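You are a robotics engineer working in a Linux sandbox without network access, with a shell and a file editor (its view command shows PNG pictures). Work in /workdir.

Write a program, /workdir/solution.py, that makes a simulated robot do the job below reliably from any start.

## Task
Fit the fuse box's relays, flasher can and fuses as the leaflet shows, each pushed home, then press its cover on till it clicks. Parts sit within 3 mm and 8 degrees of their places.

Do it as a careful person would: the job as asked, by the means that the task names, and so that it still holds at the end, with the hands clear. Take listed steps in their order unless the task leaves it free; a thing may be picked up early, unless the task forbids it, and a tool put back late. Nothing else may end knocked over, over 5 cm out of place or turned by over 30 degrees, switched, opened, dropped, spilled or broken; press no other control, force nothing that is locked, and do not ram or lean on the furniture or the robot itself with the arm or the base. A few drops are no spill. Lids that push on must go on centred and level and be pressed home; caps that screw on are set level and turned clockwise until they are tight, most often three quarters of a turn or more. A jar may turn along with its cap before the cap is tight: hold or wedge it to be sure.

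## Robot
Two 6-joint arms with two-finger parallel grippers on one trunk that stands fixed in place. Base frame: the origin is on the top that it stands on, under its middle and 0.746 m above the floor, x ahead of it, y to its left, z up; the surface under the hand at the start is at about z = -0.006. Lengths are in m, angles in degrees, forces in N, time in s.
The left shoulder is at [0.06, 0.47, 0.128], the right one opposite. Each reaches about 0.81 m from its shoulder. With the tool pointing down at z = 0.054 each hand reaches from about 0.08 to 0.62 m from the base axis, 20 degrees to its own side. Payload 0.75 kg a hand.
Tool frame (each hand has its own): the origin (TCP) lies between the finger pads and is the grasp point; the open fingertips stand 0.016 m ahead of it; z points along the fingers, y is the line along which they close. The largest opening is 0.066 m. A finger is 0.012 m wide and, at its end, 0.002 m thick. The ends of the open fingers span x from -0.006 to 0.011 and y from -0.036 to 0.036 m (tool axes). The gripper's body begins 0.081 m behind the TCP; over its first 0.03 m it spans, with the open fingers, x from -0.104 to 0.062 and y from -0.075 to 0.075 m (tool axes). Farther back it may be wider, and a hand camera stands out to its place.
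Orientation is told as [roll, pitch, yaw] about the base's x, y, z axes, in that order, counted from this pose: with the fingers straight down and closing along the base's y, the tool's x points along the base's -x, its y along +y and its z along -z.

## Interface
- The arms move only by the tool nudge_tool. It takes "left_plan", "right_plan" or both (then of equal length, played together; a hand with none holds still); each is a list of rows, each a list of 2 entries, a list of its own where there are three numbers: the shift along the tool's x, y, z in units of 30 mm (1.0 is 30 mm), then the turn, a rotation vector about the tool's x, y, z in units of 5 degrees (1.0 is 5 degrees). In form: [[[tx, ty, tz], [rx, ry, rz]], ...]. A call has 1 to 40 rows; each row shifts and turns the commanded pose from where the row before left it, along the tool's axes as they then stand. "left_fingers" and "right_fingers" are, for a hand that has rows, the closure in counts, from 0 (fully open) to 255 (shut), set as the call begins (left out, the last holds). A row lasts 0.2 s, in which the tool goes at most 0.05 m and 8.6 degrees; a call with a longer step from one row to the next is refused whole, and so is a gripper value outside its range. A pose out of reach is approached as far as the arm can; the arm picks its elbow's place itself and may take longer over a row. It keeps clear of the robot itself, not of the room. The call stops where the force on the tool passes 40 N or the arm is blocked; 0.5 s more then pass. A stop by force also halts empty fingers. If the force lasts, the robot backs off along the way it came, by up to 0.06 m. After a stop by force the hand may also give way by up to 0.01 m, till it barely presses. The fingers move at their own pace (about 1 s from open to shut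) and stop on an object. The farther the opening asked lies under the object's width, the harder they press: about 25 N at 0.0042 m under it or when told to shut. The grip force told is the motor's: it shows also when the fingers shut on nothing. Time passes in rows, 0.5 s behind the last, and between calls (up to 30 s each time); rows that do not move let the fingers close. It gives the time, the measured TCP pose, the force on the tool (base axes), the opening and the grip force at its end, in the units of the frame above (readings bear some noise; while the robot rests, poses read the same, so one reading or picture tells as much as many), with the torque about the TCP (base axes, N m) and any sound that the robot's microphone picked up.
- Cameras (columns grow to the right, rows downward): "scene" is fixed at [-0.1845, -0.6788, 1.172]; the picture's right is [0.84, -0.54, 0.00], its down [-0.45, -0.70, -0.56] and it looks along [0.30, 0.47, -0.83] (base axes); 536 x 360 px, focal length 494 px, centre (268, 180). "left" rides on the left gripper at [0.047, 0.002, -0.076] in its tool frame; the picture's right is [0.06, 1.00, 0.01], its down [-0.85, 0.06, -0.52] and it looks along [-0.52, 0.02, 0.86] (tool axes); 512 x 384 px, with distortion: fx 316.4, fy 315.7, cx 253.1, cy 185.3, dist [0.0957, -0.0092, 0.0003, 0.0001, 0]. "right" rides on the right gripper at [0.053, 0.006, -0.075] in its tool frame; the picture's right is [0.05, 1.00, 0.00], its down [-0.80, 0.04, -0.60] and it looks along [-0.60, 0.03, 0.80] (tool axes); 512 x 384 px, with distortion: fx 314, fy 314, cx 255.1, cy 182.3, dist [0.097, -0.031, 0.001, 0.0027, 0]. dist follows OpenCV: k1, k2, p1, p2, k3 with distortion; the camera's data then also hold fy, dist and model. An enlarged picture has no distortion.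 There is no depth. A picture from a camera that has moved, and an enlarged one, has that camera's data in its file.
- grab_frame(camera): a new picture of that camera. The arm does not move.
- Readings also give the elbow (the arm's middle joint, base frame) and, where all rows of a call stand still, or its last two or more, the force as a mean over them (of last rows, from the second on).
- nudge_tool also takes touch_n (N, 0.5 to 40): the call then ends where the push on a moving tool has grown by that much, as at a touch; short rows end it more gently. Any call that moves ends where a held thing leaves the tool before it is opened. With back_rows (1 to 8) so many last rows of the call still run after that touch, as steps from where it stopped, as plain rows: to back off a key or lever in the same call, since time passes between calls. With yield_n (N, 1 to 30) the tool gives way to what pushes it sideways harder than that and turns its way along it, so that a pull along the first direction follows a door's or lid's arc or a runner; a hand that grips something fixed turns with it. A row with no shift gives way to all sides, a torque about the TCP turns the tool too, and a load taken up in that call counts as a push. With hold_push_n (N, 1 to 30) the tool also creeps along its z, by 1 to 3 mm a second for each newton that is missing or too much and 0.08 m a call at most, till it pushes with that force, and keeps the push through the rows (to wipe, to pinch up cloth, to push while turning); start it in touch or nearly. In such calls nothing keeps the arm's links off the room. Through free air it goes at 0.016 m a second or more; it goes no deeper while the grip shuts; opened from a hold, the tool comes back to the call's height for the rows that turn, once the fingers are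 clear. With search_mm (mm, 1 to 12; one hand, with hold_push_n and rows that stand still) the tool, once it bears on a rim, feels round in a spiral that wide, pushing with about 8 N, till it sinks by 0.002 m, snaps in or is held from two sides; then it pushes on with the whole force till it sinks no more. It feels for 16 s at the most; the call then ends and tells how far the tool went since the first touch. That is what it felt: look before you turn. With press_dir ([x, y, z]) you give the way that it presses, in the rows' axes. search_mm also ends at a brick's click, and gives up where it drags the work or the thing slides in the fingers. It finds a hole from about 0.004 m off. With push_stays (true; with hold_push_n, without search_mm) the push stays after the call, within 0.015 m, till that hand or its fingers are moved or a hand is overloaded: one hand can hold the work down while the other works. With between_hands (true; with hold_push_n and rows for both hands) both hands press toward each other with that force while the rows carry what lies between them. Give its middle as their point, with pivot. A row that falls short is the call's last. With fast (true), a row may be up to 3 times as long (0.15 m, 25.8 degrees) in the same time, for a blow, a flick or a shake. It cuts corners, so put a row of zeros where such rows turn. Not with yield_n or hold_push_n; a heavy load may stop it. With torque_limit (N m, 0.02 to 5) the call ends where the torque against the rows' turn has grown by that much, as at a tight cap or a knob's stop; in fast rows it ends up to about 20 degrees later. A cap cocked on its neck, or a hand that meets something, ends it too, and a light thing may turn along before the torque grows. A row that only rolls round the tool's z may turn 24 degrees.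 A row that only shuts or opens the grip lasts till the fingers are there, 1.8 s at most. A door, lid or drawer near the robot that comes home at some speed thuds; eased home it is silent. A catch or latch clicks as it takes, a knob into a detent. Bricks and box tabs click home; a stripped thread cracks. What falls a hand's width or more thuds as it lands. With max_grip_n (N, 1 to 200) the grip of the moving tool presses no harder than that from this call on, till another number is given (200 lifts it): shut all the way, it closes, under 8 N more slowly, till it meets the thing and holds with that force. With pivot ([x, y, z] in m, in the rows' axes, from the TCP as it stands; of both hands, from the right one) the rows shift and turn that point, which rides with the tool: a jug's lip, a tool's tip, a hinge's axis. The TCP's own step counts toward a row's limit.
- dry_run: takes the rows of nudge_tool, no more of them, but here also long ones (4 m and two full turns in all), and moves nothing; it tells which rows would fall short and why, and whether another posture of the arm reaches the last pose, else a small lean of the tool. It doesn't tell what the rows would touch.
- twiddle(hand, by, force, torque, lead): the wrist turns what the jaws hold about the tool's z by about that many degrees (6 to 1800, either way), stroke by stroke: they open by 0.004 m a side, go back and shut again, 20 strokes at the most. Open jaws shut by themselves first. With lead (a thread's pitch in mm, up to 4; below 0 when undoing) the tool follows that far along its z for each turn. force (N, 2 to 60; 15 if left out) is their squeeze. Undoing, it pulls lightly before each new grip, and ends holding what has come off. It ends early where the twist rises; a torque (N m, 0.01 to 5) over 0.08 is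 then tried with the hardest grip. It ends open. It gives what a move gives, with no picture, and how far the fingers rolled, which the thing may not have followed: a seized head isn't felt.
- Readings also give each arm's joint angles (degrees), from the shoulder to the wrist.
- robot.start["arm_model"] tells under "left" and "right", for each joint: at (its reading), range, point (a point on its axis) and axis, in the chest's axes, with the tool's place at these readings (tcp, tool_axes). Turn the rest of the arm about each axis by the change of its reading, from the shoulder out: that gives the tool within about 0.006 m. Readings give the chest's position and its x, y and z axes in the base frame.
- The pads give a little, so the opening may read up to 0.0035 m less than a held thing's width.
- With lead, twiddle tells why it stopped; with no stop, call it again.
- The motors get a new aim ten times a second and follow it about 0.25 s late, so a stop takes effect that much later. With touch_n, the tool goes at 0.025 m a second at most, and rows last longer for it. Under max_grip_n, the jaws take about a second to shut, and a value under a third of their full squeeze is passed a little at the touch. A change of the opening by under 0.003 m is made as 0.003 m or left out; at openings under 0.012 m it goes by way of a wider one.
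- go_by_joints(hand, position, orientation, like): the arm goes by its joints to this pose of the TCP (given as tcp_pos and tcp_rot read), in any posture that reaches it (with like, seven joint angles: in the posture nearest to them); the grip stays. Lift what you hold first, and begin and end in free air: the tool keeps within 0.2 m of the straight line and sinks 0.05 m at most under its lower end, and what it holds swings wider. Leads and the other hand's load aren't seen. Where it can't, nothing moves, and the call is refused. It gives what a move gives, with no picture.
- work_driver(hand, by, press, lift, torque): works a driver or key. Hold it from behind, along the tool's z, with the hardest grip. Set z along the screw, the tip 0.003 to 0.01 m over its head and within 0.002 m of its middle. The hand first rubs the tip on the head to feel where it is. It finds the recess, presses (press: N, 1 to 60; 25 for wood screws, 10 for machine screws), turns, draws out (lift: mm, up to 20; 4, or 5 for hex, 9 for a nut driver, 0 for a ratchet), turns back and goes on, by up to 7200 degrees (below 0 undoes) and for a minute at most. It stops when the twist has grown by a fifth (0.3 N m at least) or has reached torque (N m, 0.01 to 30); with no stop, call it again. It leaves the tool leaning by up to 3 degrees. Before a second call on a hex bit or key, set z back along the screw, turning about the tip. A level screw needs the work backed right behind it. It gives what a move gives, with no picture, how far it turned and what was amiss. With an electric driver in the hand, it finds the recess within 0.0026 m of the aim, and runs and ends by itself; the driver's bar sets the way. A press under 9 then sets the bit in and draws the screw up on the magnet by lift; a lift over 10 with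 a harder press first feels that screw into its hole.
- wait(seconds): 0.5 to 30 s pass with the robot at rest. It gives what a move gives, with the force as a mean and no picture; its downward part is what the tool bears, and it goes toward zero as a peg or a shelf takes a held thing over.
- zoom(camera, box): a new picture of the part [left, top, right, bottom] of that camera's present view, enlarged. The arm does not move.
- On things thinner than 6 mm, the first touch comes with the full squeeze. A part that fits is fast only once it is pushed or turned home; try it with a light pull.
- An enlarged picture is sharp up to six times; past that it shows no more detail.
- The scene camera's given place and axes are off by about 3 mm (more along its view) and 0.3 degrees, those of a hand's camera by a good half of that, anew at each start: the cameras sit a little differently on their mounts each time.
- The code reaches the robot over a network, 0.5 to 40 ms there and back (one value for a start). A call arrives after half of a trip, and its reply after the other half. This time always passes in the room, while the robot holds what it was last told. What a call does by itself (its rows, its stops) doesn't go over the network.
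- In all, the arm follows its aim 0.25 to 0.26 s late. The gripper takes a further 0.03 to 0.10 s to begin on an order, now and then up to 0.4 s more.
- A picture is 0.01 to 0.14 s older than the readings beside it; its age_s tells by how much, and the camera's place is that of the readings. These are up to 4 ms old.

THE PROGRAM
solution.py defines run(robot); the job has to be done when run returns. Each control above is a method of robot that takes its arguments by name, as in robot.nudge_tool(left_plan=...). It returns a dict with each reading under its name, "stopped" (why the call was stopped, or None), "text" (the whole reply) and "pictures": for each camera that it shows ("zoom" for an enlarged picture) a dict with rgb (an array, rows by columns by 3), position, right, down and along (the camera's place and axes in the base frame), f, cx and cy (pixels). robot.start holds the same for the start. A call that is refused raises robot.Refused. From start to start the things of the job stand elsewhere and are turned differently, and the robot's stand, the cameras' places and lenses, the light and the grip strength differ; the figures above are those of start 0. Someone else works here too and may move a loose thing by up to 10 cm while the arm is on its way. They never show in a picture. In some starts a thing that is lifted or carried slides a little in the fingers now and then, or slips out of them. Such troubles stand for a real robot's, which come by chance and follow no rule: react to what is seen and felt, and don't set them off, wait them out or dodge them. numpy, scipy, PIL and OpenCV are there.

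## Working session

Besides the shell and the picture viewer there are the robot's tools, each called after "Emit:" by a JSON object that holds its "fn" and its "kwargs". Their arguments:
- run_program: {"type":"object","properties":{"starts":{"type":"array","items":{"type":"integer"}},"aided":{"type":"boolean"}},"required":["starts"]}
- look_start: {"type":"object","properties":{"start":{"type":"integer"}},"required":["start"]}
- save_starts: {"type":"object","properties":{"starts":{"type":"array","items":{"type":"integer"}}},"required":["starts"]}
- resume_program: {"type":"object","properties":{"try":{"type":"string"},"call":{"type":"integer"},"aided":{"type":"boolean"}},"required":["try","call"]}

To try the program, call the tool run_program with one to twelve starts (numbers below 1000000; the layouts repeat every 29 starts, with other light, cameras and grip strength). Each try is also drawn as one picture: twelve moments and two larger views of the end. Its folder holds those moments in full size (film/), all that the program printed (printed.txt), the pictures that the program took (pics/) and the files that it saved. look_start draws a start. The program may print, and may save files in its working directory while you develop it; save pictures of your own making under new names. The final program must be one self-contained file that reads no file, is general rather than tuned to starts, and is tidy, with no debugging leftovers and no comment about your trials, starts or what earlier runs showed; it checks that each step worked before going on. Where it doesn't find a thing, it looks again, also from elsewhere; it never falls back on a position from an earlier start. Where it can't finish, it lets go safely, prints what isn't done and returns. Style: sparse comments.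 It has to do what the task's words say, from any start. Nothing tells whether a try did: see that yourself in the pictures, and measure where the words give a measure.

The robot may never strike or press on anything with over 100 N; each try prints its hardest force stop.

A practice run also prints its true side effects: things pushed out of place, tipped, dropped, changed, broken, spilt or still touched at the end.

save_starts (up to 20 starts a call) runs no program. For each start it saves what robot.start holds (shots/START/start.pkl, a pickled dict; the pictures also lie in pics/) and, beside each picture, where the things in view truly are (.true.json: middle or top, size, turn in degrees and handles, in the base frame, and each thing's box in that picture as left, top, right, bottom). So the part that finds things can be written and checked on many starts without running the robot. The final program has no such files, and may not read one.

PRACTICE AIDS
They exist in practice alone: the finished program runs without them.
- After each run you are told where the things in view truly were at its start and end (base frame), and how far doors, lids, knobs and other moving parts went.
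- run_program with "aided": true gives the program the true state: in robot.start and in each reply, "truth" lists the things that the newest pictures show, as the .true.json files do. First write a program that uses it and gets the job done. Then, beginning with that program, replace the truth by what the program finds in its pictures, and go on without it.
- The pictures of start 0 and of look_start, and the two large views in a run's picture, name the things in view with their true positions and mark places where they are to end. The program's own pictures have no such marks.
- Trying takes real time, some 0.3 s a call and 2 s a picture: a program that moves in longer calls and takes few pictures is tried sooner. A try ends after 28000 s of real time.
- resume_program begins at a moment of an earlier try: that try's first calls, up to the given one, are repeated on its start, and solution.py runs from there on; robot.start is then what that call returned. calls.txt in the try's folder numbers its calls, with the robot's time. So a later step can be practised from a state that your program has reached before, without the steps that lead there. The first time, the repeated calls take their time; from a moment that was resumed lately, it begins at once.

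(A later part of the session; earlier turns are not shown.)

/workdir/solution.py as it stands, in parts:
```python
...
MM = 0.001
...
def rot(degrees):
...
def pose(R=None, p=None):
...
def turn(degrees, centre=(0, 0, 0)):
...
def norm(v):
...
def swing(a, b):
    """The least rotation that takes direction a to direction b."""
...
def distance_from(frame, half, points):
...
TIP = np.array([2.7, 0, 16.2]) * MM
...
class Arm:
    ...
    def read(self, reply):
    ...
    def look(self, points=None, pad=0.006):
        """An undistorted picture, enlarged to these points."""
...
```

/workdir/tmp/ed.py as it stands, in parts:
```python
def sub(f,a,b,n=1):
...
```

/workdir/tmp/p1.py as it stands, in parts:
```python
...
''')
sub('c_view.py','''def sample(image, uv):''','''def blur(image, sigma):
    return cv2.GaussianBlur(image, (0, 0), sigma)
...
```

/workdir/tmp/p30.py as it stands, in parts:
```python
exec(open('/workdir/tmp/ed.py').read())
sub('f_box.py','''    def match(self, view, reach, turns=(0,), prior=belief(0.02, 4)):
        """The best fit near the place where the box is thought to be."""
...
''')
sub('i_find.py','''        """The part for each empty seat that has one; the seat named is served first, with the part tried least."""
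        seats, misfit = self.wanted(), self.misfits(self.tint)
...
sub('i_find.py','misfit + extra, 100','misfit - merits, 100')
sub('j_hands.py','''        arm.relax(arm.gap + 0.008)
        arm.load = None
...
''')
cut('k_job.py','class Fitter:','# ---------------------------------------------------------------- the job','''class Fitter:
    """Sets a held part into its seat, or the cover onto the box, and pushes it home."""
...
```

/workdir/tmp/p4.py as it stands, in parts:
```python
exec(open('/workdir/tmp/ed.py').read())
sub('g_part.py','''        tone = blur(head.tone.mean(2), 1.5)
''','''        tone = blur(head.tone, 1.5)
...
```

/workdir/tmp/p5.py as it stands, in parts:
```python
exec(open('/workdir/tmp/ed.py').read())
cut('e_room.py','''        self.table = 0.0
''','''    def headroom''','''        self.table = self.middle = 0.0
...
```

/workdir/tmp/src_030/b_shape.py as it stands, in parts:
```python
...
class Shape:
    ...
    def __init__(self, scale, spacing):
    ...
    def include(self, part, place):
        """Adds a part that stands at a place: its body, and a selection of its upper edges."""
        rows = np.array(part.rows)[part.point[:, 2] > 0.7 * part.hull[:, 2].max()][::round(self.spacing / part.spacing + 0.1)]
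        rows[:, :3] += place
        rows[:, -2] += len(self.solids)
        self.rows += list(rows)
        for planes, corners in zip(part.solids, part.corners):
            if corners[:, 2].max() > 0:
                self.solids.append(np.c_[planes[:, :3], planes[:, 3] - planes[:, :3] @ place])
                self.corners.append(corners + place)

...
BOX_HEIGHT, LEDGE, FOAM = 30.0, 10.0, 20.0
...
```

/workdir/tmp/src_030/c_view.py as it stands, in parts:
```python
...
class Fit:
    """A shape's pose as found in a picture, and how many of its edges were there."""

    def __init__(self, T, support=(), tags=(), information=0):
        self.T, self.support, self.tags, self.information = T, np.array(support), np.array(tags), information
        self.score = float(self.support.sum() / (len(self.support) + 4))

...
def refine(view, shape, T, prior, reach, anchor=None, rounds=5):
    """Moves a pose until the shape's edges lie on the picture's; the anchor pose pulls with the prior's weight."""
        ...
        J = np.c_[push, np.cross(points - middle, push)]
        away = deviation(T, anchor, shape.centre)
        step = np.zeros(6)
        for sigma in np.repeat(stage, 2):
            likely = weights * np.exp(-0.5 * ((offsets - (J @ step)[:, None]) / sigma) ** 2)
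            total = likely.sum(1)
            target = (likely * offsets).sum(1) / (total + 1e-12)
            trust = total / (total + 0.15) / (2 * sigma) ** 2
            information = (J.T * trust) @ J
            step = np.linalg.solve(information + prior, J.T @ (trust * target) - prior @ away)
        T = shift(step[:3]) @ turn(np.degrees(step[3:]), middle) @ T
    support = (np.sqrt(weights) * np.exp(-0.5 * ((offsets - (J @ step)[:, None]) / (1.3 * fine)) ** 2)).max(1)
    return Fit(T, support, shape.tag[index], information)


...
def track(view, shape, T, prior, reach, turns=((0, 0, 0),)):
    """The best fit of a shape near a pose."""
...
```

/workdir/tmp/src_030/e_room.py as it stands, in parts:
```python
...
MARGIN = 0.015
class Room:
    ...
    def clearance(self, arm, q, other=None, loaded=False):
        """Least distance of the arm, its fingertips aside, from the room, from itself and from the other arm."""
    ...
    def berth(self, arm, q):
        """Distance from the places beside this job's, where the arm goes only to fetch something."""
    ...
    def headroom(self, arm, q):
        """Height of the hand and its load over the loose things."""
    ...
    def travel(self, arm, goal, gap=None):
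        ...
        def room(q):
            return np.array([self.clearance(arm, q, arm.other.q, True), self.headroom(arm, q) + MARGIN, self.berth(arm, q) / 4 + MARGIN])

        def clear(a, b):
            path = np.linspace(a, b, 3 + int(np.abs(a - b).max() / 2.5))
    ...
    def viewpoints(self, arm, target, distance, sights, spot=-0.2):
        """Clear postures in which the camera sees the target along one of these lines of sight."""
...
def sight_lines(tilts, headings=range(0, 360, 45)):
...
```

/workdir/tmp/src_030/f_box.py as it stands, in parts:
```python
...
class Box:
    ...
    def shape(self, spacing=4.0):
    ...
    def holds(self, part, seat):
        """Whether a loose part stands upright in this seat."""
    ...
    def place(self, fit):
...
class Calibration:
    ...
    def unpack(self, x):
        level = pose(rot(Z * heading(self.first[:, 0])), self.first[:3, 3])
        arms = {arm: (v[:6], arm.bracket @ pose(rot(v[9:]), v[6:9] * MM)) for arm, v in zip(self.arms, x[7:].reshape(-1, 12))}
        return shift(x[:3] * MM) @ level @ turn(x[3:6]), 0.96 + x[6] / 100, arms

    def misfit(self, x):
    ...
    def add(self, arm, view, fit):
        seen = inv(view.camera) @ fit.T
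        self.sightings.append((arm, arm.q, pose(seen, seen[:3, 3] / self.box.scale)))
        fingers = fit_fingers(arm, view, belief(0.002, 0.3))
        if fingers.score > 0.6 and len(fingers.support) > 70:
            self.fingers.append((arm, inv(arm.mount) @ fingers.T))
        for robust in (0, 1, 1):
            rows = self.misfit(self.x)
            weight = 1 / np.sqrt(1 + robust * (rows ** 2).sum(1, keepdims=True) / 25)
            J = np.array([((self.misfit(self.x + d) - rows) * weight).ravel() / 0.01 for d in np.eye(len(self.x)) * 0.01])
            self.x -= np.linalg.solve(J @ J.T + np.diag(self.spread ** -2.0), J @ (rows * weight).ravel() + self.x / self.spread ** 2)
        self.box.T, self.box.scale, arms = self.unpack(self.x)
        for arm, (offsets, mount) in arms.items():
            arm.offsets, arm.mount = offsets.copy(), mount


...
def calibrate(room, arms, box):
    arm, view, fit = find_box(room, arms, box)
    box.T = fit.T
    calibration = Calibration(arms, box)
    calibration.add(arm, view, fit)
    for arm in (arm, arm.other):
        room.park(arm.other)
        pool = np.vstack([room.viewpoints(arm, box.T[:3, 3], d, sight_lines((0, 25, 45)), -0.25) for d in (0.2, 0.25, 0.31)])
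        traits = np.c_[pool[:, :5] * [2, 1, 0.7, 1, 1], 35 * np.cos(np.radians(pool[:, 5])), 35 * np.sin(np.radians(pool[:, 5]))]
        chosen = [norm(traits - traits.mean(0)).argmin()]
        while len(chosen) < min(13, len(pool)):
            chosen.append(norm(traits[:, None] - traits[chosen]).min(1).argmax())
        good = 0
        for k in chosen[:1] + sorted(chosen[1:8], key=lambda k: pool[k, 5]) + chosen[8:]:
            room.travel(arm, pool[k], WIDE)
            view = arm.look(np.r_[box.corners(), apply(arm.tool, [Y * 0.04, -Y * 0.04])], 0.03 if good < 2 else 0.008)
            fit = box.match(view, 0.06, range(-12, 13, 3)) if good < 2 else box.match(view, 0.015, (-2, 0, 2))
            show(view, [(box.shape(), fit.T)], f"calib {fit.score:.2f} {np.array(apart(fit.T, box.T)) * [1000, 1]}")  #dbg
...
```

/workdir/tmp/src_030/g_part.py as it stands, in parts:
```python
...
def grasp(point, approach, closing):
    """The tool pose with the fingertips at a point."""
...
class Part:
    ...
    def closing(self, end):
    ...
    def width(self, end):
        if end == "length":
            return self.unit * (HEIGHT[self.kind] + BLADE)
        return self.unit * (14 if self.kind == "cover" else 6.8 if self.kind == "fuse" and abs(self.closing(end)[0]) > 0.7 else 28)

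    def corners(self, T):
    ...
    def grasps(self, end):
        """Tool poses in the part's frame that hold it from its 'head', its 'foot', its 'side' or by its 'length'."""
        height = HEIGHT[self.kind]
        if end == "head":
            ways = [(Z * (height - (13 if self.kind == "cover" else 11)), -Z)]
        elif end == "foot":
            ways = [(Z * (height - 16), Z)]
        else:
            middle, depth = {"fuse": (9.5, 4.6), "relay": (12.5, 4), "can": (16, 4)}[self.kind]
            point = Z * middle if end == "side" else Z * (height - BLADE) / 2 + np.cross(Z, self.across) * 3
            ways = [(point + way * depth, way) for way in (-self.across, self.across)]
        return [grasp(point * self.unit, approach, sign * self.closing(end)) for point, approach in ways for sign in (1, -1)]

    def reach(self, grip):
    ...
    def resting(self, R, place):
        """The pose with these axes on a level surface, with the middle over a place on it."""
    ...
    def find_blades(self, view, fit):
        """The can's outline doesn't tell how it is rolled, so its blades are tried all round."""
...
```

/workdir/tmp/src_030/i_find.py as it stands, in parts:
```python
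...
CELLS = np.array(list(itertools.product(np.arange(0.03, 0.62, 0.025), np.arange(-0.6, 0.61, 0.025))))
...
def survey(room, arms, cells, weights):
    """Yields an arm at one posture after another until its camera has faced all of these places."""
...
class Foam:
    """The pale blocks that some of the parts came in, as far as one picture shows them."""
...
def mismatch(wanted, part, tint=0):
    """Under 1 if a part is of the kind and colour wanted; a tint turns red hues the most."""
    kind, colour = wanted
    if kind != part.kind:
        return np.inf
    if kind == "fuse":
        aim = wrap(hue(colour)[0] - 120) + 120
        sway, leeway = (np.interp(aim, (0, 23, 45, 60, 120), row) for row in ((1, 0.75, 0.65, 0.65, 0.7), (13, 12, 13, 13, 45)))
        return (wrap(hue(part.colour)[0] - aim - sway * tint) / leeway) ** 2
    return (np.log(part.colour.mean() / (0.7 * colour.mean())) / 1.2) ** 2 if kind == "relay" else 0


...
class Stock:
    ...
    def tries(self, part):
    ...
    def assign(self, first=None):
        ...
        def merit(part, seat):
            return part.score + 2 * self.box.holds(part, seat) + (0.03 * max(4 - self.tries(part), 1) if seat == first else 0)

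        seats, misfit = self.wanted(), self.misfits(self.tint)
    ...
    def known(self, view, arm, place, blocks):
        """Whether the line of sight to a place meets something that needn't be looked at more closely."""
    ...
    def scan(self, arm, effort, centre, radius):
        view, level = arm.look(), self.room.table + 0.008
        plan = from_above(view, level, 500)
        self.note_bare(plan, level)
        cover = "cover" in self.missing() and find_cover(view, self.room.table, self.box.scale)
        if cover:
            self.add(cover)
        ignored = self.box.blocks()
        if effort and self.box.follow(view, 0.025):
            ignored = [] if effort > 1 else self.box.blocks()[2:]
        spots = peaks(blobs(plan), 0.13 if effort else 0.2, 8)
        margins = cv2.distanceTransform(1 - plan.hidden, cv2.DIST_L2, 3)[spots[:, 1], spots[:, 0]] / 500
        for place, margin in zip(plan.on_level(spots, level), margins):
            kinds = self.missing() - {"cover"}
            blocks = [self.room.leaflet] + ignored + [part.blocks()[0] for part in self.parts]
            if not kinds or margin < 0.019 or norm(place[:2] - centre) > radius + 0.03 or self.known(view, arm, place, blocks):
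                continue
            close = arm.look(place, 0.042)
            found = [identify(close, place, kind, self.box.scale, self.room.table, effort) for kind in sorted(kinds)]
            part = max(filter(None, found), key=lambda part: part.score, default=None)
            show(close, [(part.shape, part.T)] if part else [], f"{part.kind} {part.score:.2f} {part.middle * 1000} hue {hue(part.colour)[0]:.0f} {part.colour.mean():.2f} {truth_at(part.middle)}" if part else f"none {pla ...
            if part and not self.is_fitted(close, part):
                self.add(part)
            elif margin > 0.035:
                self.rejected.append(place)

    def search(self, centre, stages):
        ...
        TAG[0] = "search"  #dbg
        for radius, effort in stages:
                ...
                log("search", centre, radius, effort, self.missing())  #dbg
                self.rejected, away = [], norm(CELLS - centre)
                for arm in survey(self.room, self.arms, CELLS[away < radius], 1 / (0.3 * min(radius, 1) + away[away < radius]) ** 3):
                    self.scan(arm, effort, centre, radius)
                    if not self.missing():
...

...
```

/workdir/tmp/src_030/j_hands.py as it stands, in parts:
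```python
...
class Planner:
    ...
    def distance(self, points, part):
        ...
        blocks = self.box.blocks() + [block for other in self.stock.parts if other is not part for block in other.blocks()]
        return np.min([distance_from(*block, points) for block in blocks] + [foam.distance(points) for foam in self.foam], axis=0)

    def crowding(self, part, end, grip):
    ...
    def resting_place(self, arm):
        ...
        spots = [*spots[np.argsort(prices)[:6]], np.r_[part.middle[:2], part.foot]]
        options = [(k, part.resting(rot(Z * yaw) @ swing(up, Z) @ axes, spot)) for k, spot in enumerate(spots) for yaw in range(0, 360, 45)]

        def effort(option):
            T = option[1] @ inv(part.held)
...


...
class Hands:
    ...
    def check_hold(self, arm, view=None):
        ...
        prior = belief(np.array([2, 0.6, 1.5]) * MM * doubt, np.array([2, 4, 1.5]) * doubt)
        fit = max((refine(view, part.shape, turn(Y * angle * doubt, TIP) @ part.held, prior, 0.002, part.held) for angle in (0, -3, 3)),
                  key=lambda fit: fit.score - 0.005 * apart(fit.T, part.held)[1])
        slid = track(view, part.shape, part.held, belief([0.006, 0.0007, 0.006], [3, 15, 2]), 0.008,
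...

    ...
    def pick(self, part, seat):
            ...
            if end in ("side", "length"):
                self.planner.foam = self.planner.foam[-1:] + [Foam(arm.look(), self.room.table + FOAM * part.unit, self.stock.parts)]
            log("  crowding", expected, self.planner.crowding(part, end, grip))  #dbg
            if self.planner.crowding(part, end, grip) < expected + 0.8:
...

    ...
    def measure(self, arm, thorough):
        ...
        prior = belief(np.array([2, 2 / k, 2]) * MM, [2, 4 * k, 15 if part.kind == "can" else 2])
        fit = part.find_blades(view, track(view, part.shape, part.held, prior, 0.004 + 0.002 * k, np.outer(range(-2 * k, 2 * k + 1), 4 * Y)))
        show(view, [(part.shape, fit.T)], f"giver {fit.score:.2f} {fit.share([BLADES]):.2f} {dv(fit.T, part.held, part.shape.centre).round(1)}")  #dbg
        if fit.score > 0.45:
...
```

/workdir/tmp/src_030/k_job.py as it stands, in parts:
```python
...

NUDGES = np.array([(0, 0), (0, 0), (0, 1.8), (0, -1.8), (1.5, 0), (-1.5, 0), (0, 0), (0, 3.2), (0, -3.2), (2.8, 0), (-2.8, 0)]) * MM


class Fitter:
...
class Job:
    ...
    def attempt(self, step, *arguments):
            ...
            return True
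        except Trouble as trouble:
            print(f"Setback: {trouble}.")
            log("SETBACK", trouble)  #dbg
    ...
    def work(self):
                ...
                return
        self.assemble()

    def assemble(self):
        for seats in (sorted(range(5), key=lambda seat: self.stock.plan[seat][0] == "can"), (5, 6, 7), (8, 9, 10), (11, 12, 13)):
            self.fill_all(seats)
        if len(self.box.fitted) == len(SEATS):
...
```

```bash
cd /workdir && cat > tmp/p31.py <<'E'
exec(open('/workdir/tmp/ed.py').read())
sub('b_shape.py','''        rows = np.array(part.rows)[part.point[:, 2] > 0.7 * part.hull[:, 2].max()][::round(self.spacing / part.spacing + 0.1)]
''','''        upper = part.point[:, 2] > 0.7 * part.hull[:, 2].max()
        rows = np.array(part.rows)[upper][::round(self.spacing / part.spacing + 0.1)]
''')
sub('e_room.py','''            return np.array([self.clearance(arm, q, arm.other.q, True), self.headroom(arm, q) + MARGIN, self.berth(arm, q) / 4 + MARGIN])
''','''            return np.array([self.clearance(arm, q, arm.other.q, True),
                             self.headroom(arm, q) + MARGIN, self.berth(arm, q) / 4 + MARGIN])
''')
sub('f_box.py','''        arms = {arm: (v[:6], arm.bracket @ pose(rot(v[9:]), v[6:9] * MM)) for arm, v in zip(self.arms, x[7:].reshape(-1, 12))}
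''','''        arms = {arm: (v[:6], arm.bracket @ pose(rot(v[9:]), v[6:9] * MM))
                for arm, v in zip(self.arms, x[7:].reshape(-1, 12))}
''')
sub('f_box.py','''            self.x -= np.linalg.solve(J @ J.T + np.diag(self.spread ** -2.0), J @ (rows * weight).ravel() + self.x / self.spread ** 2)
''','''            slope = J @ (rows * weight).ravel() + self.x / self.spread ** 2
            self.x -= np.linalg.solve(J @ J.T + np.diag(self.spread ** -2.0), slope)
''')
sub('f_box.py','''        pool = np.vstack([room.viewpoints(arm, box.T[:3, 3], d, sight_lines((0, 25, 45)), -0.25) for d in (0.2, 0.25, 0.31)])
        traits = np.c_[pool[:, :5] * [2, 1, 0.7, 1, 1], 35 * np.cos(np.radians(pool[:, 5])), 35 * np.sin(np.radians(pool[:, 5]))]
''','''        pool = np.vstack([room.viewpoints(arm, box.T[:3, 3], distance, sight_lines((0, 25, 45)), -0.25)
                          for distance in (0.2, 0.25, 0.31)])
        roll = np.radians(pool[:, 5])
        traits = np.c_[pool[:, :5] * [2, 1, 0.7, 1, 1], 35 * np.cos(roll), 35 * np.sin(roll)]
''')
sub('g_part.py','''        return self.unit * (14 if self.kind == "cover" else 6.8 if self.kind == "fuse" and abs(self.closing(end)[0]) > 0.7 else 28)
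''','''        flat = self.kind == "fuse" and abs(self.closing(end)[0]) > 0.7
        return self.unit * (14 if self.kind == "cover" else 6.8 if flat else 28)
''')
sub('g_part.py','''        return [grasp(point * self.unit, approach, sign * self.closing(end)) for point, approach in ways for sign in (1, -1)]
''','''        return [grasp(point * self.unit, way, sign * self.closing(end)) for point, way in ways for sign in (1, -1)]
''')
sub('i_find.py','''        sway, leeway = (np.interp(aim, (0, 23, 45, 60, 120), row) for row in ((1, 0.75, 0.65, 0.65, 0.7), (13, 12, 13, 13, 45)))
''','''        sway = np.interp(aim, (0, 23, 45, 60, 120), (1, 0.75, 0.65, 0.65, 0.7))
        leeway = np.interp(aim, (0, 23, 45, 60, 120), (13, 12, 13, 13, 45))
''')
sub('i_find.py','''            return part.score + 2 * self.box.holds(part, seat) + (0.03 * max(4 - self.tries(part), 1) if seat == first else 0)
''','''            urgency = 0.03 * max(4 - self.tries(part), 1) if seat == first else 0
            return part.score + urgency + 2 * self.box.holds(part, seat)
''')
sub('i_find.py','''            if not kinds or margin < 0.019 or norm(place[:2] - centre) > radius + 0.03 or self.known(view, arm, place, blocks):
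''','''            outside = margin < 0.019 or norm(place[:2] - centre) > radius + 0.03
            if not kinds or outside or self.known(view, arm, place, blocks):
''')
sub('i_find.py','''                self.rejected, away = [], norm(CELLS - centre)
                for arm in survey(self.room, self.arms, CELLS[away < radius], 1 / (0.3 * min(radius, 1) + away[away < radius]) ** 3):
''','''                self.rejected, cells = [], CELLS[norm(CELLS - centre) < radius]
                for arm in survey(self.room, self.arms, cells, 1 / (0.3 * min(radius, 1) + norm(cells - centre)) ** 3):
''')
sub('j_hands.py','''        return np.min([distance_from(*block, points) for block in blocks] + [foam.distance(points) for foam in self.foam], axis=0)
''','''        distances = [distance_from(*block, points) for block in blocks]
        return np.min(distances + [foam.distance(points) for foam in self.foam], axis=0)
''')
sub('j_hands.py','''        options = [(k, part.resting(rot(Z * yaw) @ swing(up, Z) @ axes, spot)) for k, spot in enumerate(spots) for yaw in range(0, 360, 45)]
''','''        options = [(k, part.resting(rot(Z * yaw) @ swing(up, Z) @ axes, spot))
                   for k, spot in enumerate(spots) for yaw in range(0, 360, 45)]
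''')
sub('j_hands.py','''        fit = max((refine(view, part.shape, turn(Y * angle * doubt, TIP) @ part.held, prior, 0.002, part.held) for angle in (0, -3, 3)),
''','''        guesses = [turn(Y * angle * doubt, TIP) @ part.held for angle in (0, -3, 3)]
        fit = max((refine(view, part.shape, guess, prior, 0.002, part.held) for guess in guesses),
''')
sub('j_hands.py','''                self.planner.foam = self.planner.foam[-1:] + [Foam(arm.look(), self.room.table + FOAM * part.unit, self.stock.parts)]
''','''                foam = Foam(arm.look(), self.room.table + FOAM * part.unit, self.stock.parts)
                self.planner.foam = self.planner.foam[-1:] + [foam]
''')
sub('j_hands.py','''        fit = part.find_blades(view, track(view, part.shape, part.held, prior, 0.004 + 0.002 * k, np.outer(range(-2 * k, 2 * k + 1), 4 * Y)))
''','''        turns = np.outer(range(-2 * k, 2 * k + 1), 4 * Y)
        fit = part.find_blades(view, track(view, part.shape, part.held, prior, 0.004 + 0.002 * k, turns))
''')
sub('k_job.py','''NUDGES = np.array([(0, 0), (0, 0), (0, 1.8), (0, -1.8), (1.5, 0), (-1.5, 0), (0, 0), (0, 3.2), (0, -3.2), (2.8, 0), (-2.8, 0)]) * MM
''','''NUDGES = np.array([(0, 0), (0, 0), (0, 1.8), (0, -1.8), (1.5, 0), (-1.5, 0),
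                   (0, 0), (0, 3.2), (0, -3.2), (2.8, 0), (-2.8, 0)]) * MM
''')
sub('k_job.py','''        for seats in (sorted(range(5), key=lambda seat: self.stock.plan[seat][0] == "can"), (5, 6, 7), (8, 9, 10), (11, 12, 13)):
''','''        relays_then_can = sorted(range(5), key=lambda seat: self.stock.plan[seat][0] == "can")
        for seats in (relays_then_can, (5, 6, 7), (8, 9, 10), (11, 12, 13)):
''')
sub('k_job.py','''                return
        self.assemble()

    def assemble(self):
''','''                return
''')
sub('c_view.py','''    def __init__(self, T, support=(), tags=(), information=0):
        self.T, self.support, self.tags, self.information = T, np.array(support), np.array(tags), information
''','''    def __init__(self, T, support=(), tags=()):
        self.T, self.support, self.tags = T, np.array(support), np.array(tags)
''')
sub('c_view.py','''            information = (J.T * trust) @ J
            step = np.linalg.solve(information + prior, J.T''','''            step = np.linalg.solve((J.T * trust) @ J + prior, J.T''')
sub('c_view.py','return Fit(T, support, shape.tag[index], information)','return Fit(T, support, shape.tag[index])')
sub('k_job.py','''        except Trouble as trouble:
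            print''','''        except (Trouble, ValueError, cv2.error) as trouble:
            print''')
E
python tmp/p31.py && python build.py && python build.py final && python -c "import solution" && sed -n '/^class Job/,$p' solution.py
```

```text
2228 lines
2097 lines
class Job:
    def __init__(self, robot):
        self.arms = [Arm(robot, side) for side in SHOULDER]
        self.arms[0].other, self.arms[1].other = self.arms[::-1]
        self.room, self.box = Room(), Box()
        self.stock = Stock(self.room, self.arms, self.box)
        self.planner = Planner(self.room, self.arms, self.box, self.stock)
        self.hands = Hands(self.room, self.arms, self.stock, self.planner)
        self.fitter = Fitter(self.room, self.box, self.stock, self.hands)
        self.setbacks = dict.fromkeys(range(COVER + 1), 0)

    def attempt(self, step, *arguments):
        """Does a step and tells whether it worked; if not, takes the hands into free air."""
        try:
            step(*arguments)
            return True
        except (Trouble, ValueError, cv2.error) as trouble:
            print(f"Setback: {trouble}.")
        for _ in range(3):
            with contextlib.suppress(Trouble):
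                self.hands.back_off()
                break
        return False

    def study(self):
        self.stock.plan = self.stock.plan or read_leaflet(self.room, self.arms) + [("cover", None)]
        self.stock.search(self.box.T[:2, 3], ((1, 0), (1, 1)))

    def fill(self, seat):
        if self.box.lost:
            arm, _, fit = find_box(self.room, self.arms, self.box)
            self.box.false_alarms += np.all(np.less(apart(fit.T, self.box.T), (0.006, 3)))
            self.box.place(fit)
            self.room.park(arm)
        part = None if self.hands.holder else self.stock.part_for(seat)
        if part and self.box.holds(part, seat) and self.stock.tries(part) < 3:
            arm = min(self.arms, key=lambda arm: self.planner.seating(arm, part, seat, inv(part.grasps("head")[0])))
        else:
            arm = self.hands.bring(seat)
        self.fitter.fit(arm, arm.load or part, seat)

    def fill_all(self, seats):
        """Fills these seats; one that gives trouble again and again waits until the others are done."""
        while sum(self.setbacks.values()) < 45:
            waiting = [seat for seat in seats if seat not in self.box.fitted and self.setbacks[seat] < 12]
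            if not waiting:
                return
            seat = min(waiting, key=lambda seat: self.setbacks[seat] // 4)
            self.planner.variety = 0.4 * min(self.setbacks[seat], 5)
            if not self.attempt(self.fill, seat):
                self.setbacks[seat] += 4 if self.stock.hopeless else 1
                if self.hands.holder and self.setbacks[seat] % 4 == 0:
                    self.empty_hands()

    def empty_hands(self):
        for _ in range(3):
            if self.hands.holder:
                self.attempt(self.hands.lay_down, self.hands.holder)

    def work(self):
        for step in (lambda: calibrate(self.room, self.arms, self.box), self.study):
            if not any(self.attempt(step) for _ in range(3)):
                return
        relays_then_can = sorted(range(5), key=lambda seat: self.stock.plan[seat][0] == "can")
        for seats in (relays_then_can, (5, 6, 7), (8, 9, 10), (11, 12, 13)):
            self.fill_all(seats)
        if len(self.box.fitted) == len(SEATS):
            self.fill_all([COVER])

    def finish(self):
        self.empty_hands()
        for arm in self.arms * 2:
            self.attempt(self.room.park, arm)
        empty = [str(seat + 1) for seat in range(len(SEATS)) if seat not in self.box.fitted]
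        if empty:
            print(f"Not done: seats {', '.join(empty)} are empty (1 to 5 take relays and can), and the cover is off.")
        elif COVER not in self.box.fitted:
            print("Not done: all parts are fitted, but the cover hasn't clicked on.")
        else:
            print("Done: all parts are pushed home and the cover has clicked on.")


def run(robot):
    job = Job(robot)
    job.work()
    job.finish()
```

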